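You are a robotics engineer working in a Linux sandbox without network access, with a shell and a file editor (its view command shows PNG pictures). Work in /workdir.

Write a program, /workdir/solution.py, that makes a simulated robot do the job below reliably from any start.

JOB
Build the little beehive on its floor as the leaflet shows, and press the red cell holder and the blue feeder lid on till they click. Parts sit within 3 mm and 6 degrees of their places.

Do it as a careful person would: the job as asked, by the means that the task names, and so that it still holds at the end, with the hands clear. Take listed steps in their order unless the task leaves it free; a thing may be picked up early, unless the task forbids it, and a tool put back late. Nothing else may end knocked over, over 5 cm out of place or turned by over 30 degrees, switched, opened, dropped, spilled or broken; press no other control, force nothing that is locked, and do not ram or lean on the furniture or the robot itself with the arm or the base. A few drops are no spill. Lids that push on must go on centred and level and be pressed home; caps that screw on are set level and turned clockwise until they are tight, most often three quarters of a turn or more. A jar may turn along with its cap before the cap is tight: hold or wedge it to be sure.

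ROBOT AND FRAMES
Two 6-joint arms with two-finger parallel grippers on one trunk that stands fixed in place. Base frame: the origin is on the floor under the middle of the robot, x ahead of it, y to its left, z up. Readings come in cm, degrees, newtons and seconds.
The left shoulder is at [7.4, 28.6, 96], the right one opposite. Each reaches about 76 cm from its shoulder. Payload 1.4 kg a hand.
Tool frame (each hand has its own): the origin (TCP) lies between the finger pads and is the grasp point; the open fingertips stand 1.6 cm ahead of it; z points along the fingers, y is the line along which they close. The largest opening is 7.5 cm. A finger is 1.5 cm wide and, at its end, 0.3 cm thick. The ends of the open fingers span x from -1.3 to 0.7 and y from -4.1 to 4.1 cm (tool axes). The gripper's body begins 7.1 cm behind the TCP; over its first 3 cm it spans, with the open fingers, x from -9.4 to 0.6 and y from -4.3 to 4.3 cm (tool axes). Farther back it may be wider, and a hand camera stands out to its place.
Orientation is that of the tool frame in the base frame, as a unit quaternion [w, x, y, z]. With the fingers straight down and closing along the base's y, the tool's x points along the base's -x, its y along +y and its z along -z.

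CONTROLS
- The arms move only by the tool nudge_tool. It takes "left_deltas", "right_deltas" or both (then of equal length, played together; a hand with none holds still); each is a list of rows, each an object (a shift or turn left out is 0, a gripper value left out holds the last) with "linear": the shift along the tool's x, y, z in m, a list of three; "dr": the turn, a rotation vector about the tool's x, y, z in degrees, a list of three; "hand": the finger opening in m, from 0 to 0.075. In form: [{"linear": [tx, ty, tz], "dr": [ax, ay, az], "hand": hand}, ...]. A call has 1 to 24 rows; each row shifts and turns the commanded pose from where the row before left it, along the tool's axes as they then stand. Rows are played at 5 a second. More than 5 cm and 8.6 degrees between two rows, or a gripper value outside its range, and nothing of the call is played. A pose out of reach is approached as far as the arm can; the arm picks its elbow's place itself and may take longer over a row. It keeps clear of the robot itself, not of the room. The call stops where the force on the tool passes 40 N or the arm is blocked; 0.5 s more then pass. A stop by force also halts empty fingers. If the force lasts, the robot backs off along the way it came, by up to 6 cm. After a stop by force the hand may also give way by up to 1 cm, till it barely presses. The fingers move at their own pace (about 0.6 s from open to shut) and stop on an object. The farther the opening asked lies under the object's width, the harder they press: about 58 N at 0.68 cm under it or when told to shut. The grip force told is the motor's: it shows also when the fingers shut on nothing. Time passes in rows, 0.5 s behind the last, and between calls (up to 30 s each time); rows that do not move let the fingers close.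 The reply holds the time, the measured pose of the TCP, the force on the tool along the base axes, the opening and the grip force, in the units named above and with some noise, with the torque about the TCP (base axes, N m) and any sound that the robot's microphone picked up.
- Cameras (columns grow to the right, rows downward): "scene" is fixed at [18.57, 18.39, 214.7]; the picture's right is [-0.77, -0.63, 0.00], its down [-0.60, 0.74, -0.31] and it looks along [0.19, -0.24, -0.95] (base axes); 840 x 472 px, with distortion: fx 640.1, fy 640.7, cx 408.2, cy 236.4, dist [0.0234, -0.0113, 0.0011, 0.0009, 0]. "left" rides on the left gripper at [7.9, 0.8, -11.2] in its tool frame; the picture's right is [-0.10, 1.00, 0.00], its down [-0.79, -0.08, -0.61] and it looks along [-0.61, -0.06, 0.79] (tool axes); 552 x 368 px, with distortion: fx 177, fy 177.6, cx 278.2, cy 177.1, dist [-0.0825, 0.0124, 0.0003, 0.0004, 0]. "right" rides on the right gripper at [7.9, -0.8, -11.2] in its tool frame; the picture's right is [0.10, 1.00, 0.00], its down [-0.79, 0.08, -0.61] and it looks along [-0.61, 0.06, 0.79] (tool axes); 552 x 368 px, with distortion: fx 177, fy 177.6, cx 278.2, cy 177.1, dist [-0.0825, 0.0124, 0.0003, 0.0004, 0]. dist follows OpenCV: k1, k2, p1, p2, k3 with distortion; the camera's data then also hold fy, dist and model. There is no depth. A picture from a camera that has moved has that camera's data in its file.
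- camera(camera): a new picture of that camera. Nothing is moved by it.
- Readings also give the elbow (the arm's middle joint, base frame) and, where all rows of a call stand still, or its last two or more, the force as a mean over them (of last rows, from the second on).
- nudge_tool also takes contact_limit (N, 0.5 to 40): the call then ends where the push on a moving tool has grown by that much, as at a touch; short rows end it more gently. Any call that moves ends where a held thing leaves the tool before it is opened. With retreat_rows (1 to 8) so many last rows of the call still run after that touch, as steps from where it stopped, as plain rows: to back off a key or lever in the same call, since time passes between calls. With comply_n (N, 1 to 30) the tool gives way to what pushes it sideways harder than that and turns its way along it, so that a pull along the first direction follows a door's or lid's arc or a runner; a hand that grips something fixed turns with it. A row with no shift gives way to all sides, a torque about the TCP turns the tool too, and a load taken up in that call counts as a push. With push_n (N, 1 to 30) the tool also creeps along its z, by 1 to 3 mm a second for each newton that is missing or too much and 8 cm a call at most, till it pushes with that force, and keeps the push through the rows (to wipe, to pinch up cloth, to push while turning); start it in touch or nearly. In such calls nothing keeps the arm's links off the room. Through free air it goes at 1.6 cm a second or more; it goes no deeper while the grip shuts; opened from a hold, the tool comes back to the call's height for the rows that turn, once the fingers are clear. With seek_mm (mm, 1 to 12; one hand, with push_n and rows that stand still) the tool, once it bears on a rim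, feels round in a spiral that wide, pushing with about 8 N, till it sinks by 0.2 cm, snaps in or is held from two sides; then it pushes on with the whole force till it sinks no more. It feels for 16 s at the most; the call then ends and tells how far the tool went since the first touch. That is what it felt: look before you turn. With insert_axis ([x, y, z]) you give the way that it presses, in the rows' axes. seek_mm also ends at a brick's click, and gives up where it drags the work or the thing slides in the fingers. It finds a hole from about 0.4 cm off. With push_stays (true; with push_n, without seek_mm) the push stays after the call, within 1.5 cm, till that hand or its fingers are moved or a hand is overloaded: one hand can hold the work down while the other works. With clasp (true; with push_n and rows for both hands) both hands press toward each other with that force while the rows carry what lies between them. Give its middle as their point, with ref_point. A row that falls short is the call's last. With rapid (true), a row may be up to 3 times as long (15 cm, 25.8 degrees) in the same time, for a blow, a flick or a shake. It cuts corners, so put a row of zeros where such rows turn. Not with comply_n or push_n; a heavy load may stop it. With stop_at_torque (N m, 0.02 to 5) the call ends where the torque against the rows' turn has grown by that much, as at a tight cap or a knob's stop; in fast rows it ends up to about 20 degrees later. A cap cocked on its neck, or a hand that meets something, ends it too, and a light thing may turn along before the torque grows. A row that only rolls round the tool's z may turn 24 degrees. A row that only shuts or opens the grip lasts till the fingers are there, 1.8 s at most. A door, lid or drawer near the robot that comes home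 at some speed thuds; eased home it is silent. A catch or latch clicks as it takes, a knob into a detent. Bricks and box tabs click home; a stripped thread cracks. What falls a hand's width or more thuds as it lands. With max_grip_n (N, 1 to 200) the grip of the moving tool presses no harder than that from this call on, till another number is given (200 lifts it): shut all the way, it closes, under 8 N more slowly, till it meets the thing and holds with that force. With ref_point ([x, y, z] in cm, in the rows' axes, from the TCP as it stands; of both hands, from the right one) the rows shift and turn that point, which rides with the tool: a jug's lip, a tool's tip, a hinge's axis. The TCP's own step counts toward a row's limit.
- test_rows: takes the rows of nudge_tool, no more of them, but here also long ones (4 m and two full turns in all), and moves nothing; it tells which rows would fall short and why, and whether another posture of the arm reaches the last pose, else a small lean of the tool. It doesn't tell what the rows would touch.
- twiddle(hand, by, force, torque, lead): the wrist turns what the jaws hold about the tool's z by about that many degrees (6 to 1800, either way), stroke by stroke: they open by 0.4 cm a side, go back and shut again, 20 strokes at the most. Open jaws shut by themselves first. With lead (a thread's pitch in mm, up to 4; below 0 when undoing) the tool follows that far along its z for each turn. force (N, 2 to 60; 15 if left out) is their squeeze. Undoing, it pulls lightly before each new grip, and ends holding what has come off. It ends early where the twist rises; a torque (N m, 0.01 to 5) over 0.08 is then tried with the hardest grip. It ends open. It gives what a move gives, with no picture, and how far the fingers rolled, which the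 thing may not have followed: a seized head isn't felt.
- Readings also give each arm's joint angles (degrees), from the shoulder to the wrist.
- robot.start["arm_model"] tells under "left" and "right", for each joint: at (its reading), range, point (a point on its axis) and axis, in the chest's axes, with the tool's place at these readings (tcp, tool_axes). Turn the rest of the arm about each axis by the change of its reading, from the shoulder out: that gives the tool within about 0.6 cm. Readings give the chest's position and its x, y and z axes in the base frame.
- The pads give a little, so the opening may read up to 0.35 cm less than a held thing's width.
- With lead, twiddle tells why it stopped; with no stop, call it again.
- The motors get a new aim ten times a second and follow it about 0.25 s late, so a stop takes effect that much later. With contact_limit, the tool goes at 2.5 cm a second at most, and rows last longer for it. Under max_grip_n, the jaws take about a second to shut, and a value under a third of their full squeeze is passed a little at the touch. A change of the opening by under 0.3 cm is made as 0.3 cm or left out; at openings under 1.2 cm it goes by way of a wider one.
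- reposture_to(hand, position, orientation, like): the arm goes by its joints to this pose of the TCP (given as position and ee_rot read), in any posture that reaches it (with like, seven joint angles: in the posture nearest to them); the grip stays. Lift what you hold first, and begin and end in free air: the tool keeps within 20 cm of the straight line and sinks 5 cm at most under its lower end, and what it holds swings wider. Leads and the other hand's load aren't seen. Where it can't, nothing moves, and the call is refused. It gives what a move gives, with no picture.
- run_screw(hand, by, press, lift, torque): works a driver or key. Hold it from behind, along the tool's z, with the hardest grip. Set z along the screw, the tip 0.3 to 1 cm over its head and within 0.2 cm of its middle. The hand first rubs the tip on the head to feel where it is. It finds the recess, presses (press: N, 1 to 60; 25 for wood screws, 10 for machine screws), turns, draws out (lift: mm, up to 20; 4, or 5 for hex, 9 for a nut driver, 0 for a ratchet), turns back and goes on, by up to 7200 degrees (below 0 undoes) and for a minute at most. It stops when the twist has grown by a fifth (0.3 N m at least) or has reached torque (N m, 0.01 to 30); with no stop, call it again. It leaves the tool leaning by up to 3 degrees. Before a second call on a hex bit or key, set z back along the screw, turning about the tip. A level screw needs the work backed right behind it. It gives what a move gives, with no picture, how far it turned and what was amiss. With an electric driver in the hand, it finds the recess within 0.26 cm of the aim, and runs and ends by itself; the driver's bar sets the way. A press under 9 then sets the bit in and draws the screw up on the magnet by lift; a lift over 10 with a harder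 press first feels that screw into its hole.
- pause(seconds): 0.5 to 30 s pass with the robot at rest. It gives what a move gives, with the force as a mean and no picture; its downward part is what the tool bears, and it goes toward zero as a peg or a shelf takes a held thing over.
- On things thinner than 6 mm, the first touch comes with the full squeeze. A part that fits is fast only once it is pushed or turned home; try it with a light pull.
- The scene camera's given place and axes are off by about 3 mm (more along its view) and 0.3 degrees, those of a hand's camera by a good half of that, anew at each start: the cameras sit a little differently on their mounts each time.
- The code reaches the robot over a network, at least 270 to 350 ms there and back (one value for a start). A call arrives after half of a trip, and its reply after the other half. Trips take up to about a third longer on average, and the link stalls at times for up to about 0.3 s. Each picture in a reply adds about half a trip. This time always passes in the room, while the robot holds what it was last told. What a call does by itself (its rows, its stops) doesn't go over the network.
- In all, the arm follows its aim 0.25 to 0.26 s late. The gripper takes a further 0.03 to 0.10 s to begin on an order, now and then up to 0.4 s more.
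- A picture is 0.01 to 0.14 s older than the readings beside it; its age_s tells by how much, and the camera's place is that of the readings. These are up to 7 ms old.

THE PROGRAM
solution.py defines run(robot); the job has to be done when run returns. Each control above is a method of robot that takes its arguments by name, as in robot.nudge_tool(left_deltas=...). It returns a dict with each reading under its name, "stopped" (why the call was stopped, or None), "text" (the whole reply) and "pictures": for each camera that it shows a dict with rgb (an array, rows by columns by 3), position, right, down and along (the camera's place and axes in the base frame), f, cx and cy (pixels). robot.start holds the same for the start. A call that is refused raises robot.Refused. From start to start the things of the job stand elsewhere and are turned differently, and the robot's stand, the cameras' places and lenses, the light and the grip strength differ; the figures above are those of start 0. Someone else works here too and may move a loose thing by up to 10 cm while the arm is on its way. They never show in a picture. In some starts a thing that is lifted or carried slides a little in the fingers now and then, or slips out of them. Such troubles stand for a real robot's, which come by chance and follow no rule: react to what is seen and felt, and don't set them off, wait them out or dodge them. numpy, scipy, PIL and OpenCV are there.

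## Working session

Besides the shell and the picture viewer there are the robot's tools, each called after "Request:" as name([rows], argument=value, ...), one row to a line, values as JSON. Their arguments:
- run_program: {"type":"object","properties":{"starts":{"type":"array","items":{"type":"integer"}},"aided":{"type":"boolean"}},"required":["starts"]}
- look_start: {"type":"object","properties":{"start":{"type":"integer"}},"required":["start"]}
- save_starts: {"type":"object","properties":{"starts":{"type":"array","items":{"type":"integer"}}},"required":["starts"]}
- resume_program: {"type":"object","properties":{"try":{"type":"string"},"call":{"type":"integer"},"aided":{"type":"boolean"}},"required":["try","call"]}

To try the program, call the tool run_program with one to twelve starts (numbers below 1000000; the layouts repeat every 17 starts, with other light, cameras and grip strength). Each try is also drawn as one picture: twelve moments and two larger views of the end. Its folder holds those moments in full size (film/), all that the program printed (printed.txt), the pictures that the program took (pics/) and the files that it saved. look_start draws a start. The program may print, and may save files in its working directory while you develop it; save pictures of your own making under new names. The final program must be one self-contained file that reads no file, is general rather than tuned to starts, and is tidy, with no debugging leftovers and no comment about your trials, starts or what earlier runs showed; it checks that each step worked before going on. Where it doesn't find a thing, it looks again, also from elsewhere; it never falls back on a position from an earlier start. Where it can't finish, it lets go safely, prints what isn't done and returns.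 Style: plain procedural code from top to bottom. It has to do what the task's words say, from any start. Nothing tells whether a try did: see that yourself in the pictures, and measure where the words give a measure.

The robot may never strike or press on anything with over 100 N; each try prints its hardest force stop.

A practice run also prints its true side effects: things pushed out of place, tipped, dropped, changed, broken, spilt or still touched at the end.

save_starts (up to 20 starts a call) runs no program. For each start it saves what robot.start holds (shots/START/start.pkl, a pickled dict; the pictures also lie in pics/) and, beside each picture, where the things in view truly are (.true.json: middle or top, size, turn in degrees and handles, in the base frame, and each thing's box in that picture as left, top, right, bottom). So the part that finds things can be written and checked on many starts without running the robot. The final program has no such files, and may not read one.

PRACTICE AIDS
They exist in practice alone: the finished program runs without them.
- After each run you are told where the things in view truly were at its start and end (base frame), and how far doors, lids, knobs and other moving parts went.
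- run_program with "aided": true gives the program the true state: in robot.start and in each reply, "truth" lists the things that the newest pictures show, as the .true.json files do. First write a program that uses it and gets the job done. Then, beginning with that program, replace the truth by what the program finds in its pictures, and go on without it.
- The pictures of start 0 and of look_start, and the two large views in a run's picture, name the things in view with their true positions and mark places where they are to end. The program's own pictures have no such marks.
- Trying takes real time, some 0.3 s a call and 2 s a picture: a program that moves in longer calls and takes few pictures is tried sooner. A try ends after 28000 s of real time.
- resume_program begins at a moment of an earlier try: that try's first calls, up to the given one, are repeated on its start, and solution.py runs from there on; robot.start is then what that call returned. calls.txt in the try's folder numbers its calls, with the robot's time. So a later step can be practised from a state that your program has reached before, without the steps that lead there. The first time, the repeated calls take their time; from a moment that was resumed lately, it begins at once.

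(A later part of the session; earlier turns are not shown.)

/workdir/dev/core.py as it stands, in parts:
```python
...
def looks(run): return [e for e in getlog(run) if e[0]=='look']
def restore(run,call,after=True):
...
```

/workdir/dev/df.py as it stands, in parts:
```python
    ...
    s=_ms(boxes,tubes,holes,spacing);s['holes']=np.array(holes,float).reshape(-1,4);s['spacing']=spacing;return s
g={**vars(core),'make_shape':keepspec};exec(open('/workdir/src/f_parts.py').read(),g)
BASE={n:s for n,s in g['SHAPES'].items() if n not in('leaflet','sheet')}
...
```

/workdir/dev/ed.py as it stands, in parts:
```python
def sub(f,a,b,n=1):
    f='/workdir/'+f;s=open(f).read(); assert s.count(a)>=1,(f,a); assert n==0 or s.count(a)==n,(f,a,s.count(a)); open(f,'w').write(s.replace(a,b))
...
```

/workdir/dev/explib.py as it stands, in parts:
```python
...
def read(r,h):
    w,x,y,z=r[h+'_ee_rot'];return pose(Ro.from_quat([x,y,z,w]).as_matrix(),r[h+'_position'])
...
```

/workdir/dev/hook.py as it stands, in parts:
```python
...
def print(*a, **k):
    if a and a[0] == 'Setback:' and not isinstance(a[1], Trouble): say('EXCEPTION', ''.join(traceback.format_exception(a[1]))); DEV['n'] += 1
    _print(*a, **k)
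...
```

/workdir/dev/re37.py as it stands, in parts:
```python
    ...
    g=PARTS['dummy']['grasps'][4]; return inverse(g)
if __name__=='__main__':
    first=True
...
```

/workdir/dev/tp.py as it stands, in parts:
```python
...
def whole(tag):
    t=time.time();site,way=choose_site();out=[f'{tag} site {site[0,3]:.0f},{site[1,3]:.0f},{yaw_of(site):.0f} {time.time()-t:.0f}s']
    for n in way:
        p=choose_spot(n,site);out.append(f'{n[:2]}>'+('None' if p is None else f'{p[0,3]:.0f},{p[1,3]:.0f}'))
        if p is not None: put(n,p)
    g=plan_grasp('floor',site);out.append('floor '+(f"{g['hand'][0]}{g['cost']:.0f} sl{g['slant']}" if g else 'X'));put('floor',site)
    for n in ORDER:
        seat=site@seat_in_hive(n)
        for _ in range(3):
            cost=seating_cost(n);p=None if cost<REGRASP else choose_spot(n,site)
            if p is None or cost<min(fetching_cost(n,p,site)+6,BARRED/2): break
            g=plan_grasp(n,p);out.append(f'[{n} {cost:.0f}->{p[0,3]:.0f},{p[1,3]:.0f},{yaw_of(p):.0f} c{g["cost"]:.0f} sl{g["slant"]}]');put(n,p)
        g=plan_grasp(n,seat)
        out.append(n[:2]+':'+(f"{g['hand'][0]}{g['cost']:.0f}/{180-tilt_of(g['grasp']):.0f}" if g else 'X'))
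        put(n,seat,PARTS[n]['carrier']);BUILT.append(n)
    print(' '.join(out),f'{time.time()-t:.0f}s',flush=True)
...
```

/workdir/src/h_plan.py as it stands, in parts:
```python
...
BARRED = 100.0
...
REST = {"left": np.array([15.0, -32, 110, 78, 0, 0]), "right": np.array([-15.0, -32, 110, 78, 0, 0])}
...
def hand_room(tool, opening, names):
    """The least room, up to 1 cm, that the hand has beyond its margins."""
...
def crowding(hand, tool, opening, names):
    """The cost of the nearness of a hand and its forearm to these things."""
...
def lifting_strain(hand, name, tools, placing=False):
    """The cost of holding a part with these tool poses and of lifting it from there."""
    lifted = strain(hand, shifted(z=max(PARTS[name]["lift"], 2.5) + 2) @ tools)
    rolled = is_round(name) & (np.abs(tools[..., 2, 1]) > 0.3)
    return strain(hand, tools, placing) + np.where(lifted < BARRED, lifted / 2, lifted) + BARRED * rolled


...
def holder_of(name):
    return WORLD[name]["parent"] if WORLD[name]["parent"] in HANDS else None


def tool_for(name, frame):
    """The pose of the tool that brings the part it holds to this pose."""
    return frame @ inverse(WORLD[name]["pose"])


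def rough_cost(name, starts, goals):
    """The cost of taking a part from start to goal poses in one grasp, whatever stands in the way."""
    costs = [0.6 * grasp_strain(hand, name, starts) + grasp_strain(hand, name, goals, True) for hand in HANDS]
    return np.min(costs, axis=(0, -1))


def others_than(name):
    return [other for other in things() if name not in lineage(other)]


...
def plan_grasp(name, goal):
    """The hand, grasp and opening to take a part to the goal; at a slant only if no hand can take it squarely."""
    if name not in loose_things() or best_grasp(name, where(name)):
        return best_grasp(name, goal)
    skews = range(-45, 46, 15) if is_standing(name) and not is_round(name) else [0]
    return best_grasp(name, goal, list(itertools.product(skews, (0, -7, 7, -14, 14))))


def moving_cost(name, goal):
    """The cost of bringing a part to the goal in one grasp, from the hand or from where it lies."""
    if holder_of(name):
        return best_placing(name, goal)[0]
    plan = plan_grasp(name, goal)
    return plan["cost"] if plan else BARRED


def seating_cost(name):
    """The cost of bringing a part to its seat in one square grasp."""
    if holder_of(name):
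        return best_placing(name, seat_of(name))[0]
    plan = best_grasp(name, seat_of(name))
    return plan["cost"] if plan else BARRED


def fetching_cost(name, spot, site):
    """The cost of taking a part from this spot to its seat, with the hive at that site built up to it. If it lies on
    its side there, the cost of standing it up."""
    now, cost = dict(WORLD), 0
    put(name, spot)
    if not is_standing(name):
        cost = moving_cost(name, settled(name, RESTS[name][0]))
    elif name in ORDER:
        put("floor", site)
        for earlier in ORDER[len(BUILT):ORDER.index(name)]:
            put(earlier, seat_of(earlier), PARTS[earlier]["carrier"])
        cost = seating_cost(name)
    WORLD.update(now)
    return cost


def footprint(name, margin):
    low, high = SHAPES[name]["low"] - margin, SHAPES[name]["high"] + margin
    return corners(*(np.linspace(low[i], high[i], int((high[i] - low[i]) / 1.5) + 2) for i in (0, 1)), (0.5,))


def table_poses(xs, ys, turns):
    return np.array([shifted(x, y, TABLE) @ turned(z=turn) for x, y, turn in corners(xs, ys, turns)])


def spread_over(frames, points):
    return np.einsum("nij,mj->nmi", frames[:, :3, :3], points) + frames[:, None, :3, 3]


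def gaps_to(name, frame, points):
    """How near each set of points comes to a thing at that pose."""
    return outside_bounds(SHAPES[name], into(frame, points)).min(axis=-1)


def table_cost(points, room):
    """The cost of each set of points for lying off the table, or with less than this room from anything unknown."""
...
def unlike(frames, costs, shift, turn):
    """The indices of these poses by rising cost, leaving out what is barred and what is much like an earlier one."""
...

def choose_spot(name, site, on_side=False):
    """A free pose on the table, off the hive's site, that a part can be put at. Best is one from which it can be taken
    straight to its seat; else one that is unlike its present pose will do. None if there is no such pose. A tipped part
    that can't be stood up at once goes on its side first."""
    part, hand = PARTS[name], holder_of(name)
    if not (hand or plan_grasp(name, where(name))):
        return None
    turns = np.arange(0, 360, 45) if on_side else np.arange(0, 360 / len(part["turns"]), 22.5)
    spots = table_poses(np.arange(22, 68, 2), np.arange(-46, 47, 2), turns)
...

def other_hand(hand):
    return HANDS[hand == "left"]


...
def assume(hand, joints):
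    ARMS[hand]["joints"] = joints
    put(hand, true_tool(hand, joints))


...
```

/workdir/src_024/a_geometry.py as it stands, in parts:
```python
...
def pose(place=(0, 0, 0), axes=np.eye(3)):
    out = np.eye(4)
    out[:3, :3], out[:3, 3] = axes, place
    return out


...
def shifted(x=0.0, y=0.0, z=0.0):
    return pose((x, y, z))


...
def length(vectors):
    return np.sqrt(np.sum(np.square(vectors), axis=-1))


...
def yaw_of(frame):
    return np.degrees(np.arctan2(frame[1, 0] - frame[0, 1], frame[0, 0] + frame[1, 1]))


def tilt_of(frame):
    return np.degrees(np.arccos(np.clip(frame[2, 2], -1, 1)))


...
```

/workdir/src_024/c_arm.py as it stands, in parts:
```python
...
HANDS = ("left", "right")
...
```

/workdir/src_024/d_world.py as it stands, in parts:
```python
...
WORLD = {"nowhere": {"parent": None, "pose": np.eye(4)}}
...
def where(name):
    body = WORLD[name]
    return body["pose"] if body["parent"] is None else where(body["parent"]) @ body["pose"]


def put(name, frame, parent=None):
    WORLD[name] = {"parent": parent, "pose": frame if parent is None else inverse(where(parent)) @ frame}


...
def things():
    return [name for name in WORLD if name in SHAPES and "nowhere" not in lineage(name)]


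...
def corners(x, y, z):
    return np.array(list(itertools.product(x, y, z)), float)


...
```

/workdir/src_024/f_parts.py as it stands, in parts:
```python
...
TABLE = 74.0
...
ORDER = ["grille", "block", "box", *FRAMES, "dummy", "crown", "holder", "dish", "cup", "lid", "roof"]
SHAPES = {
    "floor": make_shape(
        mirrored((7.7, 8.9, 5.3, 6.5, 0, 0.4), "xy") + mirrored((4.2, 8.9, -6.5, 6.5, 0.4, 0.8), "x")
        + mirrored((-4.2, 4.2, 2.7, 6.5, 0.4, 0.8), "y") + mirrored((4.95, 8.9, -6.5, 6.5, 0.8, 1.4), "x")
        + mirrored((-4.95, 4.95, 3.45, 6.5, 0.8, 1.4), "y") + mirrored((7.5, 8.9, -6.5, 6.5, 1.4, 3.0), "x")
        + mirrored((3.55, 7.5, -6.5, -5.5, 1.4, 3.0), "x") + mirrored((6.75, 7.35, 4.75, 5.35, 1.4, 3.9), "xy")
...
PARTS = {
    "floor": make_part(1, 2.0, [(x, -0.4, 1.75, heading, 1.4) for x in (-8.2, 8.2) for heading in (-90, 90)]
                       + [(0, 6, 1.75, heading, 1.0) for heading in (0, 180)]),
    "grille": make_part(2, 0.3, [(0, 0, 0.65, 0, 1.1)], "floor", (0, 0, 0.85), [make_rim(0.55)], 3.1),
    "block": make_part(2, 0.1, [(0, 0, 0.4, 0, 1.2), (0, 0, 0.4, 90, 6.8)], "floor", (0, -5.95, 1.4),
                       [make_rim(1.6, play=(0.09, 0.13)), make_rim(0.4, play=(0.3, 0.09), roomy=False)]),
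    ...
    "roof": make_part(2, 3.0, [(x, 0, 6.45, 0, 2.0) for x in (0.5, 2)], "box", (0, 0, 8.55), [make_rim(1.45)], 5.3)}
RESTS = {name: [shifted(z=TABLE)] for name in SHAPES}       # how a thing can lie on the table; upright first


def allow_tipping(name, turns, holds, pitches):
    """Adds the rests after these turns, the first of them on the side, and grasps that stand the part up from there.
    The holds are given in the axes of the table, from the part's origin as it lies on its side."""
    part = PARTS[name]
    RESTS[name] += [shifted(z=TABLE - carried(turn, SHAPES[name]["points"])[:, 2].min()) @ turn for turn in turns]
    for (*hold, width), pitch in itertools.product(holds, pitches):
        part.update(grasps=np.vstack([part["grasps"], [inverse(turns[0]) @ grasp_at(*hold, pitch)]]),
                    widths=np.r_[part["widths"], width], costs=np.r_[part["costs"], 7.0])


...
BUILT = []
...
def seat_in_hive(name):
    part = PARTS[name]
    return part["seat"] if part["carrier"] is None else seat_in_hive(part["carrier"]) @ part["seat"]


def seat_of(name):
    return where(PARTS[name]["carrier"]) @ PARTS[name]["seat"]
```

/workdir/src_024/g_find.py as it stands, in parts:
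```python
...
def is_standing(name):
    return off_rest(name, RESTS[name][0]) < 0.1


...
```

```bash
cd /workdir && cat src/g_find.py
```

```text
# ------------------------------------------------------------------------------------------------------ finding things
# A tint is (log red/green, log blue/green, log brightness), less that of the table. A colour runs from shade to light.

COLOURS = {"table": ((0.0, 0.0, -0.7), (0.0, 0.0, 0.2)), "grey": ((0.14, -0.16, -0.5), (0.11, -0.09, 0.5)),
           "pine": ((0.36, -0.56, 0.1), (0.17, -0.26, 0.38)), "brown": ((0.52, -0.95, -1.2), (0.33, -0.42, -0.1)),
           "dark": ((0.55, -0.6, -1.8), (0.36, -0.25, -0.4)), "yellow": ((0.33, -1.3, -0.8), (0.19, -0.6, 0.25)),
           "sage": ((0.03, -0.43, -1.0), (0.04, -0.3, 0.25)), "green": ((-0.66, -0.7, -1.1), (-0.3, -0.42, 0.0)),
           "red": ((1.05, -0.2, -0.7), (0.55, -0.08, 0.05)), "blue": ((-0.38, 0.26, -0.6), (-0.13, 0.11, 0.15))}
PAINT = {"floor": ["brown"], "grille": ["grey"], "block": ["yellow"], "box": ["sage"], "dummy": ["dark"],
         "crown": ["pine"], "holder": ["red"], "dish": ["grey"], "cup": ["green"], "lid": ["blue"], "roof": ["grey"],
         "leaflet": ["grey"], "sheet": ["grey", "pine"], "stand": ["pine", "brown", "dark", "yellow"],
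         **dict.fromkeys(FRAMES, ["pine", "yellow", "brown"])}
TABLE_TINT = {}
CELLS = corners(np.arange(10, 100), np.arange(-70, 70), (TABLE,))   # the table's plane, centimetre by centimetre
GROUND = {"bare": np.zeros(len(CELLS), bool), "ours": np.zeros(len(CELLS), bool)}     # ours: bare, or once under a part


def tint_of(colours):
    logs = np.log(np.maximum(colours, 0) + 10)
    return np.stack([logs[..., 0] - logs[..., 1], logs[..., 2] - logs[..., 1], logs.mean(axis=-1)], axis=-1)


def values_at(image, pixels):
    rows, columns = image.shape[:2]
    return image[np.clip(np.rint(pixels[..., 1]).astype(int), 0, rows - 1),
                 np.clip(np.rint(pixels[..., 0]).astype(int), 0, columns - 1)]


def learn_table_tint(view):
    """Takes the commonest bluish tint in the middle of the work area as the table's."""
    points = corners(np.arange(35, 70), np.arange(-40, 40), (TABLE,))
    pixels, inside = project(view, points)
    tints = tint_of(values_at(view["soft"], pixels[inside & ~robot_hides(view["camera"], points)]))
    blueness = tints[:, 1] - tints[:, 0]
    tint = np.median(tints[blueness >= np.percentile(blueness, 75)], axis=0)
    TABLE_TINT[view["camera"]] = np.median(tints[np.argsort(length((tints - tint)[:, :2]))[:len(tints) // 3]], axis=0)


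def shares_of(view, colours):
    """For colours in a view: the share of each of COLOURS."""
    tints = (tint_of(colours) - TABLE_TINT[view["camera"]]).astype(np.float32)
    likely = []
    for ends in np.array(list(COLOURS.values()), np.float32):
        width = 0.035 + 0.1 * length(ends.mean(axis=0)[:2])
        scale = np.array([width, width, 0.3], np.float32)
        away, run = (tints - ends[0]) / scale, (ends[1] - ends[0]) / scale
        away -= np.clip(away @ run / (run @ run), 0, 1)[..., None] * run
        likely.append((1 + np.sum(away * away, axis=-1) / 6) ** -4.5 / width ** 1.5)
    return np.stack(likely, axis=-1) / (sum(likely) + 0.15)[..., None]


def colour_shares(view):
    if "shares" not in view:
        view["shares"] = shares_of(view, view["soft"])
    return view["shares"]


def map_ground(view):
    """Notes where the view shows the bare table."""
    pixels, inside = project(view, CELLS)
    seen = inside & ~robot_hides(view["camera"], CELLS) & ~things_hide(view["camera"], CELLS, things())
    GROUND["bare"] |= seen & (values_at(colour_shares(view), pixels)[:, 0] > 0.6)
    solid = cv2.morphologyEx(GROUND["bare"].reshape(90, -1).astype(np.uint8), cv2.MORPH_OPEN, np.ones((3, 3)))
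    patches = cv2.connectedComponents(cv2.dilate(solid, np.ones((9, 9))))[1][solid > 0]
    GROUND["outline"] = ConvexHull(CELLS[solid.ravel() > 0][patches == np.bincount(patches).argmax(), :2]).equations


def off_table(points):
    """How far the points lie outside the part of the table that has been seen; below zero inside."""
    return np.max(points[..., :2] @ GROUND["outline"][:, :2].T + GROUND["outline"][:, 2], axis=-1)


def known_cells(names):
    """The cells that have shown the bare table or lie by these things."""
    known = GROUND["bare"].copy()
    for name in names:
        known |= outside_bounds(SHAPES[name], into(where(name), CELLS)) < 2.5 + SHAPES[name]["high"][2] / 3
    return cv2.morphologyEx(known.reshape(90, -1).astype(np.uint8), cv2.MORPH_CLOSE, np.ones((2, 2))).ravel() > 0


def points_inside(shape):
    points = RANDOM.uniform(shape["low"], shape["high"], (3000, 3))
    return points[depth_outside(shape, points) < -0.05][:120]


SOLIDS = {name: points_inside(shape) for name, shape in SHAPES.items()}


def paint_of(name):
    return np.isin(list(COLOURS), PAINT[name]).astype(np.float32)


def paint_at(name, point):
    """The colours that a point on a thing can have. The middle of a frame is all comb."""
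    _, across, height = into(where(name), point)
    is_comb = name in FRAMES and abs(across) < 4.2 and 0.8 < height < 6.5
    return np.isin(list(COLOURS), ["yellow"] if is_comb else PAINT[name]).astype(np.float32)


def family(name):
    return [other for other in things() if name in lineage(other)]


def heights_over(name, points):
    """How high a thing stands over points of the table."""
    frame = where(name)
    sky = frame[:3, 3] + 5000 * UP
    return np.maximum((sky[2] - TABLE) * (1 - first_hit(SHAPES[name], into(frame, sky), into(frame, points))), 0)


def top_samples(name):
    """Points on top of a thing and of what it carries, with their paints, and pairs of low and high points just beside
    it. They are given in the base's axes, from the point on the table under its origin."""
    members = family(name)
    extent = np.vstack([carried(where(member), SHAPES[member]["points"]) for member in members])[:, :2]
    across, along = (np.arange(ends.min() - 1.5, ends.max() + 1.5, 0.25) for ends in extent.T)
    grid = corners(across, along, (TABLE,))
    tops = np.array([heights_over(member, grid) for member in members], np.float32)
    height = tops.max(axis=0).reshape(len(across), -1)
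    near, far = (cv2.dilate(height, cv2.getStructuringElement(cv2.MORPH_ELLIPSE, (size, size))) for size in (5, 7))
    core = RANDOM.permutation(np.flatnonzero(cv2.erode(height, np.ones((3, 3))) > 0))[:60]
    ring = RANDOM.permutation(np.flatnonzero(~binary_fill_holes(near) & (far > 0)))[:40]
    heights = height.ravel()[core] * (RANDOM.uniform(0.2, 1, len(core)) if name == "box" else 1)
    on, origin = grid[core] + np.outer(heights, UP), (*where(name)[:2, 3], TABLE)
    paints = [paint_at(members[index], point) for index, point in zip(tops.argmax(axis=0)[core], on)]
    beside = np.array([grid[ring], grid[ring] + np.outer(far.ravel()[ring], UP)])
    return on - origin, np.reshape(paints, (-1, len(COLOURS))), beside - origin


def open_pixels(view, names):
    """A map of where the picture shows neither the robot nor these things."""
    fx, fy, cx, cy, *distortion = view["lens"]
    rows, columns = view["image"].shape[:2]
    pixels = corners(np.arange(1.5, rows, 4), np.arange(1.5, columns, 4), (0,))[:, None, 1::-1].copy()
    rays = cv2.undistortPoints(pixels, np.array([[fx, 0, cx], [0, fy, cy], [0, 0, 1]]), np.array(distortion, float))
    eye = where(view["camera"])
    rays = np.c_[rays[:, 0], np.ones(len(rays))] @ eye[:3, :3].T
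    points = eye[:3, 3] + rays * np.minimum((eye[2, 3] - TABLE) / np.maximum(-rays[:, 2], 1e-6), 400)[:, None]
    hidden = robot_hides(view["camera"], points) | things_hide(view["camera"], points, names)
    return ~cv2.resize(hidden.reshape(len(np.arange(1.5, rows, 4)), -1).astype(np.uint8), (columns, rows)).astype(bool)


def spread_out(points, places):
    """The points as they lie with the thing at each place (x, y, turn, height)."""
    flat = (points[:, :2] @ (1, 1j)) * np.exp(1j * np.radians(places[:, 2:3])) + places[:, :2] @ [[1], [1j]]
    return np.dstack([flat.real, flat.imag, points[:, 2] + places[:, 3:] + TABLE])


def cell_values(table_map, points):
    return values_at(table_map.reshape(90, -1), (points[..., :2] - CELLS[0, :2])[..., ::-1])


def laid_on(ground, samples, places):
    """The places, each at the height at which the thing lies there on a map of heights."""
    places = np.c_[places[:, :3], np.zeros(len(places))]
    if ground.any():
        places[:, 3] = np.percentile(cell_values(ground, spread_out(samples[0], places)), 80, axis=1, method="lower")
    return places


def colour_match(view, shown, samples, places):
    """For each place: how well the colours on and beside the thing fit, and what share of it shows."""
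    core, paints, ring = samples
    pixels, inside = project(view, spread_out(np.vstack([core, *ring]), places))
    seen, shares, count = inside & values_at(shown, pixels), values_at(colour_shares(view), pixels), len(core)
    on = np.sum(np.sum(shares[:, :count] * paints, axis=-1) * seen[:, :count], axis=1)
    beside = 0.7 * shares[:, count:] @ paints.sum(axis=0) / max(count, 1) + 0.3 * (1 - shares[:, count:, 0])
    beside = np.where(seen[:, count:], beside, 0.15).reshape(len(places), 2, -1)
    showing = seen[:, :count].sum(axis=1)
    return on / (showing + 1) - beside.min(axis=1).sum(axis=1) / max(ring.shape[1], 1), showing / max(count, 1)


def joint_match(views, shown, samples, places):
    """The colour match over several views; what shows only a little counts for less."""
    match, share = np.transpose([colour_match(*pair, samples, places) for pair in zip(views, shown)], (1, 0, 2))
    return np.sum(match * share, axis=0) / np.maximum(share.sum(axis=0), 0.7)


def candidates(views, shown, name, samples, ground, area):
    """The places that the colours speak for, for a thing that lies as it does now on a map of heights; within an area
    of cells, if one is given."""
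    size, on_end = size_of(name), abs(where(name)[2, 2]) > 0.5
    spacing = min(0.5 + size / 12, 2.5)
    span = 360 if not on_end or name in ("floor", "crown", "stand") else 1 if is_round(name) else 180
    if name == "leaflet":
        places = corners(np.arange(50, 100, spacing), np.arange(-40, 25, spacing), (-100, -90, -80))
    else:
        places = corners(np.arange(12, 95, spacing), np.arange(-62, 56, spacing), np.arange(0, span, 22.5))
        places = places[off_table(places) < 3 - size / 5]
    few = samples[0][:16], samples[1][:16], samples[2][:, :6]
    places = laid_on(ground, few, places)
    if area is not None:
        places = places[cell_values(area, spread_out(few[0], places)).mean(axis=1) > 0.8]
    if not len(places):
        return []
    places = places[np.argsort(-joint_match(views, shown, few, places))[:800]]
    for noise in (0.5, 0.4, 0.3, 0.2, 0.1):
        places = places[np.argsort(-joint_match(views, shown, samples, places))[:100]]
        steps = RANDOM.normal(size=(7, len(places), 4)) * (spacing, spacing, 110 * spacing / size, 0) * noise
        places = laid_on(ground, samples, np.vstack([places, *(places + steps)]))
    scores = joint_match(views, shown, samples, places)
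    chosen = []
    for place in places[np.argsort(-scores)[:np.sum(scores > max(0.1, 0.6 * scores.max()))]]:
        alike = [length((place - other)[:2]) < 2 and abs(wrapped(place[2] - other[2], span)) < 12 for other in chosen]
        if len(chosen) < (3 if area is None else 5) and not any(alike):
            chosen.append(place)
    for place in chosen[:(span == 360) * (1 if area is None else 2)]:
        middle = spread_out(samples[0] * (not on_end), place[None])[0].mean(axis=0)
        chosen.append(np.r_[2 * middle[:2] - place[:2], place[2] + 180, place[3]])
    return chosen


def off_rest(name, rest):
    """How far, at most, a thing is above or below where it would be in a rest."""
    return np.abs(carried(where(name) - rest, SHAPES[name]["points"])[:, 2]).max()


def is_standing(name):
    return off_rest(name, RESTS[name][0]) < 0.1


def settled(name, rest):
    """The pose of a thing after it has settled, where it is, into a rest."""
    turn = turned(z=yaw_of(where(name) @ inverse(rest)))
    return pose((*where(name)[:2, 3], rest[2, 3]), (turn @ rest)[:3, :3])


def table_spread(name, shift, turn, askew=False):
    """The spread of a thing that nothing carries. If it lies in a rest it stays so, unless it may lie askew."""
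    if askew or min(off_rest(name, rest) for rest in RESTS[name]) > 0.1:
        spread = np.repeat([shift, turn], 3).astype(float)
    else:
        spread = np.r_[shift * (1 - where(name)[2, :3] ** 2), turn * where(name)[2, :3] ** 2]
    spread[5] *= not is_round(name)
    return np.maximum(spread, 1e-3)


def overall(fit, names=None):
    """The share of these bodies' edge points that a fit has matched."""
    counts, shares = np.transpose([fit[name] for name in names or fit])
    return counts @ shares / (counts.sum() + 4)


def misfit(name):
    """How far a thing reaches into the table or other things, or else how far it floats above all of them."""
    points = carried(where(name), np.vstack([SHAPES[name]["points"], SOLIDS[name]]))
    others = [other for other in things() if name not in lineage(other)]
    gaps = [depth_outside(SHAPES[other], into(where(other), points)).min() for other in others]
    return abs(min(gaps + [points[:, 2].min() - TABLE]))


def search(views, name, rest, places=(), area=None, askew=False):
    """Looks for a thing that lies in a rest, or about so, askew or on top of others; at these places or all over the
    table. One that has strayed is kept to an area, and its edges count for more. Returns a score and the best pose."""
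    put(name, rest)
    members, samples = family(name), top_samples(name)
    others = [other for other in things() if other not in members]
    ground = np.max([0 * CELLS[:, 2]] + [heights_over(other, CELLS) for other in others if askew], axis=0)
    shown = [open_pixels(view, [] if askew else others) for view in views]
    best = 0.0, rest
    for x, y, turn, height in places or candidates(views, shown, name, samples, ground, area):
        put(name, shifted(x, y, height) @ turned(z=turn) @ rest)
        for share in (2.0, 1.5, 1.0, 0.4) if askew else (1.0, 0.4):
            lock_on(views, members, name, table_spread(name, 0.6 * share, 5 * share, askew))
        fit = refine(views, members, {name: table_spread(name, 0.5, 4, askew)}, {name: where(name)})
        if off_rest(name, rest) < 0.25 + size_of(name) / 50:
            put(name, settled(name, rest))
        place = np.zeros((1, 4))
        place[0, :2] = where(name)[:2, 3]
        own = top_samples(name)
        own[2][0, :, 2] = np.minimum(own[2][1, :, 2], height)
        score = joint_match(views, shown, own, place)[0] * overall(fit)
        if area is not None:
            score *= (0.7 + overall(fit)) * (1 if tilt_of(rest) < 45 else 0.93)
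        if askew:
            score *= 0.9 / (1 + misfit(name) ** 2 / 2)
        best = max(best, (score, where(name)), key=lambda pair: pair[0])
    return best


def aim_by_colour(view, hand):
    """Turns a hand about its camera till the known things and the bare table show in their colours."""
    loose = [name for name in things() if WORLD[name]["parent"] is None]
    samples = [top_samples(name) for name in loose]
    ground = CELLS[RANDOM.permutation(np.flatnonzero(GROUND["bare"] & (np.abs(CELLS[:, 1]) < 50)))[:400]]
    points = np.vstack([ground] + [core + (*where(name)[:2, 3], TABLE) for name, (core, _, _) in zip(loose, samples)])
    paints = np.vstack([np.tile(np.eye(len(COLOURS))[0], (len(ground), 1))] + [sample[1] for sample in samples])
    keep = ~things_hide(view["camera"], points + 0.1 * UP, things())
    eye, shown = where(view["camera"]), open_pixels(view, [])
    local, paints = into(eye, points[keep]), paints[keep]
    turns = np.zeros((1, 3))
    for noise, count in ((3.5, 1500), (1.0, 30), (0.4, 30)):
        turns = (turns[:, None] + RANDOM.normal(size=(len(turns), count, 3)) * noise).reshape(-1, 3)
        pixels, inside = project(view, carried(eye, local @ Rotation.from_rotvec(turns, degrees=True).as_matrix()))
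        match = np.sum(values_at(colour_shares(view), pixels) * paints, axis=-1)
        scores = np.where(inside & values_at(shown, pixels), match, 0.55).mean(axis=1)
        turns = turns[np.argsort(-scores)[:15]]
    put(hand, eye @ turned(*turns[0]) @ inverse(WORLD[view["camera"]]["pose"]))
```

```bash
cd /workdir && grep "plan block\|travel\|grip" runs/026_start40/trace.txt | awk -F'[][ ]' '$2>=199 && $2<=310' | sed -E 's/ err .*//' | uniq -c | awk '{$1=$1};1' | cut -c1-110 | awk '/plan block None/{n++; next} {print} END{print n" none"}' | awk '{k=$2; c[k]++; if(c[k]<=4) print}' | head -60
```

```text
1 [199 448s] plan block ('right', '14.2 pitch 90 open 7.5 0')
1 [199 448s] plan block ('right', '14.2 pitch 90 open 7.5 0')
1 [199 448s] plan block ('right', '27.0 pitch 90 open 7.5 0')
1 [199 448s] plan block ('right', '27.2 pitch 90 open 7.5 0')
1 [202 463s] travel left [ 15. -32. 110. 78. 0. 0.]
1 [204 468s] travel right [ 45. 17. 128. 34. -1. -41.]
1 [211 480s] grip right 0 6.72 60.0
1 [216 492s] travel right [ 26. 59. 58. 61. 0. -109.]
1 [221 501s] grip right 8.92 7.5 0.0
1 [226 513s] travel left [-30. 10. 135. -17. 8. -80.]
1 [228 518s] travel right [ 13. 50. 59. 61. -34. -75.]
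1 [230 518s] plan block ('right', '17.3 pitch 90 open 7.5 0')
1 [230 518s] plan block ('right', '17.3 pitch 90 open 7.5 0')
1 [230 518s] plan block ('right', '15.3 pitch 90 open 7.5 0')
1 [230 518s] plan block ('right', '15.3 pitch 90 open 7.5 0')
1 [232 530s] travel right [ 24. 59. 55. 64. -1. -110.]
1 [241 547s] grip right 0 6.75 60.1
1 [246 560s] travel right [ 26. 63. 50. 66. 1. -65.]
1 [254 576s] grip right 8.95 7.5 0.0
1 [259 585s] travel left [-12. 31. 101. 11. 42. -45.]
1 [261 590s] travel right [ 14. 37. 83. 40. -30. -56.]
1 [263 590s] plan block ('right', '14.2 pitch 90 open 7.5 0')
1 [263 590s] plan block ('right', '14.2 pitch 90 open 7.5 0')
1 [263 590s] plan block ('left', '22.7 pitch 140 open 7.5 0')
1 [263 590s] plan block ('right', '18.2 pitch 90 open 7.5 0')
1 [265 602s] travel right [ 25. 63. 48. 67. -1. -64.]
1 [273 617s] grip right 0 6.72 60.0
1 [278 630s] travel right [ 37. 15. 133. 32. -0. -53.]
1 [283 639s] grip right 8.92 7.5 0.1
1 [288 650s] travel left [-26. 19. 117. 24. 62. 65.]
1 [290 655s] travel right [ 29. -2. 133. 48. -20. -91.]
1 [296 668s] travel left [ 15. -32. 110. 78. 0. 0.]
1 [299 675s] travel right [-15. -32. 110. 78. 0. 0.]
1 [305 687s] travel left [-44. 47. 75. 35. 45. 11.]
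1 [307 693s] travel right [ -2. 19. 98. 78. -33. -73.]
19 none
```

```bash
cd /workdir/dev && export OMP_NUM_THREADS=1 OPENBLAS_NUM_THREADS=1 && cat > t4.py <<'E'
from core import *
run='026_start40';ims=[]
for c in (199,230,263,292):
    V,e=restore(run,c)
    nxt=[x for x in looks(run) if x[1]>c][0];WORLD.update(copy.deepcopy(nxt[3][0]))
    for h in HANDS: assume(h,REST[h])
    print(c,where('block').round(2)[:3].tolist(),WORLD['block']['parent'])
    P=PARTS['block']
    tools=where('block')@P['turns'][:,None]@P['grasps']
    for h in HANDS:
        s=lifting_strain(h,'block',tools)
        print(h,s.min(axis=0).round())
    print([ (i,round(float(max(hand_room(t,7.5,things()) for t in tools[:,i])),2)) for i in range(len(P['grasps'])) if P['widths'][i]>6])
    print('pitch',[round(180-tilt_of(g)) for g in P['grasps'] ])
E
python t4.py
```

```text
199 [[1.0, 0.0, -0.07, 26.4], [-0.07, 0.0, -1.0, -13.61], [-0.0, 1.0, 0.0, 74.6]] None
left [594. 644. 694. 742. 787. 833. 874. 841. 799. 752. 702. 650. 598. 549. 623. 698. 774. 846. 828. 772. 710. 644. 576. 510. 447. 389. 466. 229.   2. 222. 224. 458. 473.
 232.   2. 222. 225. 464.]
right [216. 214. 224. 224. 223. 220. 113. 104. 205. 206. 208. 211. 215. 216. 217. 216. 215. 207. 207. 208. 209. 107. 108. 109.  10.  10.  10. 213. 229.   2.   1. 111.  10.
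 213. 229.   2.   1. 111.]
[(13, -2.95), (14, -4.9), (15, -6.76), (16, -8.5), (17, -9.6), (18, -8.47), (19, -7.2), (20, -5.81), (21, -4.32), (22, -2.76), (23, -1.15), (24, -0.84), (25, -0.86), (26, -0.84), (27, -0.63), (28, -1.65), (29, -1.37), (30, 0.3), (31, -0.72), (32, -0.82), (33, -0.72), (34, -1.63), (35, -1.39), (36, 0.3), (37, -0.7)]
pitch [30, 22, 15, 7, 0, 8, 15, 22, 30, 38, 45, 52, 60, 30, 22, 15, 7, 0, 8, 15, 22, 30, 38, 45, 52, 60, 50, 90, 140, 130, 90, 40, 50, 90, 140, 130, 90, 40]
230 [[0.71, 0.0, 0.7, 54.07], [0.7, 0.0, -0.71, -12.12], [-0.0, 1.0, 0.0, 74.6]] None
left [2677. 2806. 2914. 3001. 3066. 3120. 3147. 3123. 3074. 3002. 2908. 2794. 2657. 2025. 2481. 2708. 2902. 3071. 3072. 2952. 2805. 2633. 2437. 2203. 1368.  996. 1876.  475.
    0.  244.  345. 1099. 1979.  482.    0.  244.  350. 1118.]
right [375. 414. 458. 508. 562. 621. 669. 611. 554. 502. 453. 206. 104. 411. 469. 536. 607. 680. 637. 575. 516. 462. 413. 371. 335. 305. 346. 225.   1.   1.   3. 348. 349.
 227.   1.   2.   3. 351.]
[(13, -2.95), (14, -4.9), (15, -6.76), (16, -8.5), (17, -9.6), (18, -8.47), (19, -7.2), (20, -5.81), (21, -4.32), (22, -2.76), (23, -1.15), (24, -1.69), (25, -1.68), (26, -1.69), (27, -1.55), (28, -1.46), (29, -1.39), (30, 0.3), (31, -1.39), (32, -1.63), (33, -1.55), (34, -1.25), (35, -1.44), (36, 0.3), (37, -1.31)]
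pitch [30, 22, 15, 7, 0, 8, 15, 22, 30, 38, 45, 52, 60, 30, 22, 15, 7, 0, 8, 15, 22, 30, 38, 45, 52, 60, 50, 90, 140, 130, 90, 40, 50, 90, 140, 130, 90, 40]
263 [[1.0, 0.0, -0.01, 52.11], [-0.01, 0.0, -1.0, -12.2], [-0.0, 1.0, 0.0, 74.6]] None
left [ 841.  938. 1044. 1158. 1330. 2166. 2474. 1960. 1289. 1141. 1027.  923.  304.  937. 1065. 1205. 1464. 2250. 2408. 2206. 1616. 1141. 1009.  897.  794.  698.  824.  402.
    7.  214.  311.  782.  835.  406.    8.  215.  313.  792.]
right [222. 219. 217. 214. 261. 206. 105. 208. 209. 212. 215. 218. 222. 102. 203. 204. 205. 357. 206. 204. 203. 102. 101. 101.   1.   1.   1.   2. 301. 295.   1.   1.   1.
   2. 298. 293.   1.   1.]
[(13, -2.95), (14, -4.9), (15, -6.76), (16, -8.5), (17, -9.6), (18, -8.47), (19, -7.2), (20, -5.81), (21, -4.32), (22, -2.76), (23, -1.15), (24, -1.41), (25, -1.41), (26, -1.41), (27, -1.02), (28, -0.06), (29, -1.19), (30, 0.3), (31, -1.4), (32, -1.41), (33, -1.2), (34, -0.06), (35, -1.19), (36, 0.3), (37, -1.4)]
pitch [30, 22, 15, 7, 0, 8, 15, 22, 30, 38, 45, 52, 60, 30, 22, 15, 7, 0, 8, 15, 22, 30, 38, 45, 52, 60, 50, 90, 140, 130, 90, 40, 50, 90, 140, 130, 90, 40]
292 [[1.0, 0.0, -0.01, 28.11], [-0.01, 0.0, -1.0, -18.17], [-0.0, 1.0, 0.0, 74.6]] None
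left [ 767.  834.  899.  961. 1019. 1068. 1119. 1081. 1028.  969.  904.  837.  768.  707.  802.  899.  992. 1081. 1080. 1010.  932.  848.  761.  674.  589.  509.  614.  276.
    2.  226.  229.  587.  624.  279.    2.  227.  230.  595.]
right [221. 217. 215. 214. 113. 104. 104. 206. 207. 210. 213. 216. 220. 106. 210. 216. 220. 205. 204. 203. 203. 102. 103. 103.   4.   4.   4.   5. 222.   1.   1.   5.   3.
   5. 221.   1.   1.   5.]
[(13, -2.95), (14, -4.9), (15, -6.76), (16, -8.5), (17, -9.6), (18, -8.47), (19, -7.2), (20, -5.81), (21, -4.32), (22, -2.76), (23, -1.15), (24, -1.44), (25, -1.44), (26, -1.45), (27, -1.35), (28, -1.19), (29, -1.41), (30, -0.36), (31, -1.12), (32, -1.45), (33, -1.35), (34, -1.19), (35, -1.29), (36, -0.61), (37, -1.11)]
pitch [30, 22, 15, 7, 0, 8, 15, 22, 30, 38, 45, 52, 60, 30, 22, 15, 7, 0, 8, 15, 22, 30, 38, 45, 52, 60, 50, 90, 140, 130, 90, 40, 50, 90, 140, 130, 90, 40]
```

```bash
cd /workdir/dev && export OMP_NUM_THREADS=1 OPENBLAS_NUM_THREADS=1 && cat > t4.py <<'E'
from core import *
run='026_start40';ims=[]
for c in (230,263):
    V,e=restore(run,c)
    nxt=[x for x in looks(run) if x[1]>c][0];WORLD.update(copy.deepcopy(nxt[3][0]))
    for h in HANDS: assume(h,REST[h])
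    P=PARTS['block']
    tools=where('block')@P['turns'][:,None]@P['grasps']
    for i in range(26,32):
        for k in (0,1):
            t=tools[k,i]
            if t[2,2]<0: print(c,i,k,t[:3,3].round(1),t[:3,2].round(2),'table',round(hand_room(t,7.5,[]),2),{n:round(hand_room(t,7.5,[n]),2) for n in things() if hand_room(t,7.5,[n])<hand_room(t,7.5,[])-0.01})
    print({n:(where(n)[:3,3].round(1).tolist(),round(yaw_of(where(n)))) for n in things() if WORLD[n]['parent'] is None})
E
python t4.py; sed -n 1,40p ../src/b_shapes.py | head -5; grep -n "def tool_pose" -A8 ../src/*.py
```

```text
230 26 0 [ 55.4 -13.4  75.9] [-0.45  0.46 -0.77] table 0.11 {'box': np.float64(-1.69)}
230 27 0 [ 54.7 -12.7  76. ] [ 0. -0. -1.] table 0.55 {'box': np.float64(-1.55), 'block': np.float64(0.3)}
230 28 0 [ 53.8 -11.8  76. ] [ 0.54 -0.55 -0.64] table -0.06 {'floor': np.float64(-1.46), 'grille': np.float64(-0.74)}
230 29 0 [ 53.8 -11.8  75.9] [ 0.45 -0.46 -0.77] table 0.11 {'floor': np.float64(-1.39)}
230 30 0 [ 54.5 -12.5  76. ] [-0.  0. -1.] table 0.55 {'block': np.float64(0.3)}
230 31 0 [ 55.4 -13.4  76. ] [-0.54  0.55 -0.64] table -0.06 {'box': np.float64(-1.39)}
{'leaflet': ([72.1, -8.4, 74.0], -94), 'roof': ([59.7, 25.1, 74.0], 13), 'crown': ([33.7, 18.5, 74.0], 92), 'floor': ([37.9, -1.9, 74.0], 0), 'stand': ([36.8, -28.4, 74.0], 91), 'box': ([62.2, -28.3, 74.0], 90), 'dish': ([50.3, -26.1, 74.0], -60), 'lid': ([38.9, 38.2, 74.0], 12), 'block': ([54.1, -12.1, 74.6], 45), 'holder': ([47.3, -15.8, 74.0], 15), 'cup': ([49.6, -33.4, 74.0], 36)}
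263 26 0 [ 52.1 -14.   75.9] [ 0.    0.64 -0.77] table 0.11 {'box': np.float64(-1.41), 'dish': np.float64(-1.14), 'holder': np.float64(-0.66)}
263 27 0 [ 52.1 -13.   76. ] [-0. -0. -1.] table 0.55 {'box': np.float64(-1.02), 'block': np.float64(0.3), 'holder': np.float64(0.06)}
263 28 0 [ 52.1 -11.8  76. ] [-0.   -0.77 -0.64] table -0.06 {}
263 29 0 [ 52.1 -11.8  75.9] [-0.   -0.64 -0.77] table 0.11 {'floor': np.float64(-1.19)}
263 30 0 [ 52.1 -12.7  76. ] [ 0.  0. -1.] table 0.55 {'block': np.float64(0.3)}
263 31 0 [ 52.1 -14.   76. ] [ 0.    0.77 -0.64] table -0.06 {'box': np.float64(-1.4), 'dish': np.float64(-0.99), 'holder': np.float64(-0.16)}
{'leaflet': ([72.1, -8.4, 74.0], -94), 'roof': ([59.7, 25.2, 74.0], 13), 'crown': ([33.7, 18.4, 74.0], 92), 'floor': ([37.9, -1.9, 74.0], 0), 'stand': ([36.8, -28.4, 74.0], 91), 'box': ([62.2, -28.3, 74.0], 90), 'dish': ([50.3, -26.1, 74.0], -60), 'lid': ([38.9, 38.2, 74.0], 12), 'block': ([52.1, -12.2, 74.6], 0), 'holder': ([47.3, -15.8, 74.0], 15), 'cup': ([49.6, -33.4, 74.0], 36)}


# ------------------------------------------------------------------------------------------------------------ shapes
# A box is (x from, x to, y from, y to, z from, z to); a tube is (x, y, inner radius, outer radius, z from, z to).

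../src/c_arm.py:72:def tool_pose(place, heading=0.0, pitch=0.0, roll=0.0):
../src/c_arm.py-73-    """The tool with its fingers down, then pitched toward the heading and rolled about the fingers."""
../src/c_arm.py-74-    return shifted(*place) @ turned(z=heading) @ turned(y=180 - pitch) @ turned(z=roll)
```

```bash
cd /workdir/dev && export OMP_NUM_THREADS=1 OPENBLAS_NUM_THREADS=1 && cat > t4.py <<'E'
from core import *
run='026_start40';ims=[]
V,e=restore(run,230)
nxt=[x for x in looks(run) if x[1]>230][0];WORLD.update(copy.deepcopy(nxt[3][0]))
for h in HANDS: assume(h,REST[h])
name='block';P=PARTS[name];site=where('floor')
for on_side in (0,1):
    spots = table_poses(np.arange(22, 68, 2), np.arange(-46, 47, 2), np.arange(0,360,22.5))
    points = spread_over(spots, footprint(name, 0.3))
    gaps = np.min([gaps_to(other, where(other), points) for other in others_than(name)]
                  + [gaps_to(other, site, points) - 1 for other in ("floor", "roof")], axis=0)
    costs = table_cost(points, 14) + np.where(gaps > 1.5, 0.5 * np.maximum(7 - gaps, 0), BARRED)
    rest = shifted(z=-TABLE) @ RESTS[name][on_side]
    spots, costs = spots[costs < BARRED] @ rest, costs[costs < BARRED]
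    print('side',on_side,len(spots))
    for h in HANDS:
        for g in (26,31):
            tools=spots@P['grasps'][g];s=lifting_strain(h,name,tools,not on_side)
            ok=np.flatnonzero(s<BARRED/2);res=[]
            for i in ok:
                c=crowding(h,tools[i],7.5,others_than(name))
                if c<BARRED/2: res.append((round(s[i]+c+costs[i],1),spots[i][:2,3].round().tolist(),round(yaw_of(spots[i]))))
            print(h,g,len(ok),len(res),[(float(a),b,c) for a,b,c in sorted(res)[:5]])
t=time.time();print(choose_spot(name,site),time.time()-t)
E
python t4.py
```

```text
side 0 2738
left 26 0 0 []
left 31 295 96 [(5.3, [30.0, 32.0], 0), (6.0, [30.0, 30.0], 0), (6.0, [32.0, 32.0], 0), (6.1, [34.0, 32.0], -22), (6.1, [38.0, 30.0], 0)]
right 26 0 0 []
right 31 70 4 [(6.2, [50.0, -38.0], 158), (9.3, [62.0, -14.0], 45), (13.7, [62.0, -12.0], 45), (19.4, [64.0, -14.0], 45)]
side 1 2738
left 26 313 108 [(6.6, [42.0, 30.0], -158), (9.7, [28.0, 34.0], 158), (9.8, [28.0, 34.0], 180), (11.8, [30.0, 34.0], 180), (11.9, [30.0, 34.0], -158)]
left 31 832 261 [(3.9, [60.0, -2.0], -135), (3.9, [60.0, 0.0], -135), (3.9, [60.0, 2.0], -135), (3.9, [60.0, 4.0], -113), (3.9, [60.0, 8.0], -90)]
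right 26 76 4 [(5.3, [28.0, -36.0], 0), (8.4, [62.0, -14.0], -135), (9.0, [62.0, -12.0], -135), (11.7, [64.0, -14.0], -135)]
right 31 529 86 [(3.9, [60.0, 0.0], -45), (3.9, [62.0, -2.0], -45), (3.9, [62.0, 0.0], -45), (4.0, [62.0, 2.0], -45), (4.2, [58.0, 2.0], -22)]
[[  1.    0.   -0.   52. ]
 [ -0.    0.   -1.  -12. ]
 [ -0.    1.    0.   74.6]
 [  0.    0.    0.    1. ]] 2.83918833732605
```

```bash
cd /workdir && cp -r src src_026 && python - <<'E'
import sys;sys.path.insert(0,'dev')
from ed import *
s=open('src/h_plan.py').read()
a=s.index('def fetching_cost');b=s.index('def footprint')
s=s[:a]+'''def fetching_cost(name, spot, site, upright_spots=()):
    """The cost of taking a part from this spot to its seat, with the hive at that site built up to it. If it lies on
    its side there, the cost of standing it up at one of the upright spots."""
    now, cost = dict(WORLD), 0
    put(name, spot)
    if not is_standing(name):
        cost = min((moving_cost(name, upright) for upright in upright_spots), default=BARRED)
    elif name in ORDER:
        put("floor", site)
        for earlier in ORDER[len(BUILT):ORDER.index(name)]:
            put(earlier, seat_of(earlier), PARTS[earlier]["carrier"])
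        cost = seating_cost(name)
    WORLD.update(now)
    return cost


'''+s[b:]
a=s.index('def choose_spot');b=s.index('def other_hand')
s=s[:a]+'''def free_spots(name, site, on_side=False):
    """The poses that a part can have on the free table, off the hive's site, and their costs."""
    turns = np.arange(0, 360, 45) if on_side else np.arange(0, 360 / len(PARTS[name]["turns"]), 22.5)
    spots = table_poses(np.arange(22, 68, 2), np.arange(-46, 47, 2), turns) @ shifted(z=-TABLE) @ RESTS[name][on_side]
    points = spread_over(spots, footprint(name, 0.3, on_side)) * (1, 1, 0) + (0, 0, TABLE + 0.5)
    gaps = np.min([gaps_to(other, where(other), points) for other in others_than(name)]
                  + [gaps_to(other, site, points) - 1 for other in ("floor", "roof")], axis=0)
    costs = table_cost(points, 14) + np.where(gaps > 1.5, 0.5 * np.maximum(7 - gaps, 0), BARRED)
    return spots[costs < BARRED], costs[costs < BARRED]


def righting_spots(name, site):
    """For each hand and each grasp on a tipped part, the best spot at which it can stand the part up, if there is one."""
    part, (spots, costs), found = PARTS[name], free_spots(name, site), []
    spots, costs = (spots[:, None] @ part["turns"]).reshape(-1, 4, 4), np.repeat(costs, len(part["turns"]))
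    for hand, index in itertools.product(HANDS, np.flatnonzero(part["costs"] == TIPPED_GRASP)):
        tools, opening = spots @ part["grasps"][index], part["widths"][index] + 0.7
        options = itertools.islice(unlike(spots, costs + lifting_strain(hand, name, tools, True), 3, 20), 100)
        roomy = (spots[option] for option in options if crowding(hand, tools[option], opening, others_than(name)) < 4)
        found += itertools.islice(roomy, 1)
    return np.reshape(found, (-1, 4, 4))


def choose_spot(name, site, on_side=False):
    """A free pose on the table, off the hive's site, that a part can be put at. Best is one from which it can be taken
    straight to its seat; else one that is unlike its present pose will do. None if there is no such pose. A tipped part
    that can't be stood up at once goes on its side first."""
    part, hand = PARTS[name], holder_of(name)
    if not (hand or plan_grasp(name, where(name))):
        return None
    spots, costs = free_spots(name, site, on_side)
    goals = righting_spots(name, site) if on_side else site @ seat_in_hive(name)[None]
    if hand:
        rough = lifting_strain(hand, name, tool_for(name, spots[:, None] @ part["turns"]), True).min(axis=1)
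    else:
        away = length((spots - where(name))[:, :2, 3])
        alike = np.abs(spots - where(name))[:, :2, :2].max(axis=(1, 2)) * (on_side or not part["round"]) + away / 12
        costs += 20 * (alike < 0.5)
        rough = np.minimum(rough_cost(name, where(name), spots), BARRED / 3 + away / 3)
    rough += rough_cost(name, spots[:, None], goals).min(axis=1, initial=BARRED / 4)
    best, most = (BARRED, None), BARRED / 3 * (1 + on_side / 2)
    for count, index in enumerate(itertools.islice(unlike(spots, costs + rough, 3, 20), 90)):
        if count < 12 or best[0] > most:
            cost = costs[index] + moving_cost(name, spots[index])
            if cost < best[0]:
                cost += min(fetching_cost(name, spots[index], site, goals), most)
                best = min(best, (cost, spots[index]), key=lambda pair: pair[0])
    if best[1] is None and not on_side and tilt_of(where(name)) > 45 and len(RESTS[name]) > 1:
        return choose_spot(name, site, True)
    return best[1]


'''+s[b:]
open('src/h_plan.py','w').write(s)
sub('src/h_plan.py','''def footprint(name, margin):
    low, high = SHAPES[name]["low"] - margin, SHAPES[name]["high"] + margin
    return corners(*(np.linspace(low[i], high[i], int((high[i] - low[i]) / 1.5) + 2) for i in (0, 1)), (0.5,))
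''','''def footprint(name, margin, on_side=False):
    """Points all over a part's outline on the table, in its own axes."""
    low, high = SHAPES[name]["low"] - margin, SHAPES[name]["high"] + margin
    x, y, z = (np.linspace(low[i], high[i], int((high[i] - low[i]) / 1.5) + 2) for i in range(3))
    return corners(x, y, z if on_side else (0.5,))
''')
sub('src/f_parts.py','''costs=np.r_[part["costs"], 7.0])''','''costs=np.r_[part["costs"], TIPPED_GRASP])''')
sub('src/f_parts.py','''how a thing can lie on the table; upright first
''','''how a thing can lie on the table; upright first
TIPPED_GRASP = 7.0                                          # the cost of a grasp that is meant for a tipped part
''')
E
cd dev && export OMP_NUM_THREADS=1 OPENBLAS_NUM_THREADS=1 && cat > t4.py <<'E'
from core import *
def play_out(name):
    for move in range(4):
        if is_standing(name): print('  stands');return True
        t=time.time();spot=choose_spot(name,where('floor'))
        if spot is None: print('  none',round(time.time()-t));return False
        plan=plan_grasp(name,spot)
        print('  ',plan and plan['hand'],plan and round(plan['cost'],1),spot[:2,3],round(yaw_of(spot)),round(tilt_of(spot)),f'{time.time()-t:.0f}s')
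        put(name,spot)
    return False
if __name__=='__main__':
  run='026_start40'
  for c in (199,230,263):
    V,e=restore(run,c)
    nxt=[x for x in looks(run) if x[1]>c][0];WORLD.update(copy.deepcopy(nxt[3][0]))
    for h in HANDS: assume(h,REST[h])
    t=time.time();print(c,[(g[:2,3].tolist(),round(yaw_of(g))) for g in righting_spots('block',where('floor'))],time.time()-t)
    play_out('block')
E
python t4.py
```

```text
199 [([30.0, 32.0], 0), ([60.0, 0.0], 45), ([30.0, 32.0], 0), ([50.0, -38.0], 158), ([60.0, 0.0], 158), ([50.0, -38.0], 158)] 0.6181142330169678
   right 12.9 [ 50. -40.] 180 90 4s
   right 12.1 [ 36. -16.] 0 90 4s
   right 12.1 [ 50. -40.] 180 90 4s
   right 12.1 [ 36. -16.] 0 90 4s
230 [([30.0, 32.0], 0), ([60.0, 0.0], 45), ([30.0, 32.0], 0), ([50.0, -38.0], 158), ([60.0, 0.0], 158), ([50.0, -38.0], 158)] 0.5328023433685303
   right 14.0 [ 50. -40.] 180 90 4s
   right 12.1 [ 36. -16.] 0 90 4s
   right 12.1 [ 50. -40.] 180 90 4s
   right 12.1 [ 36. -16.] 0 90 4s
263 [([30.0, 32.0], 0), ([60.0, 0.0], 45), ([30.0, 32.0], 0), ([50.0, -38.0], 158), ([60.0, 0.0], 158), ([50.0, -38.0], 158)] 0.5727720260620117
   right 12.8 [ 50. -40.] 180 90 4s
   right 12.1 [ 36. -16.] 0 90 4s
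   right 12.1 [ 50. -40.] 180 90 4s
   right 12.1 [ 36. -16.] 0 90 4s
```

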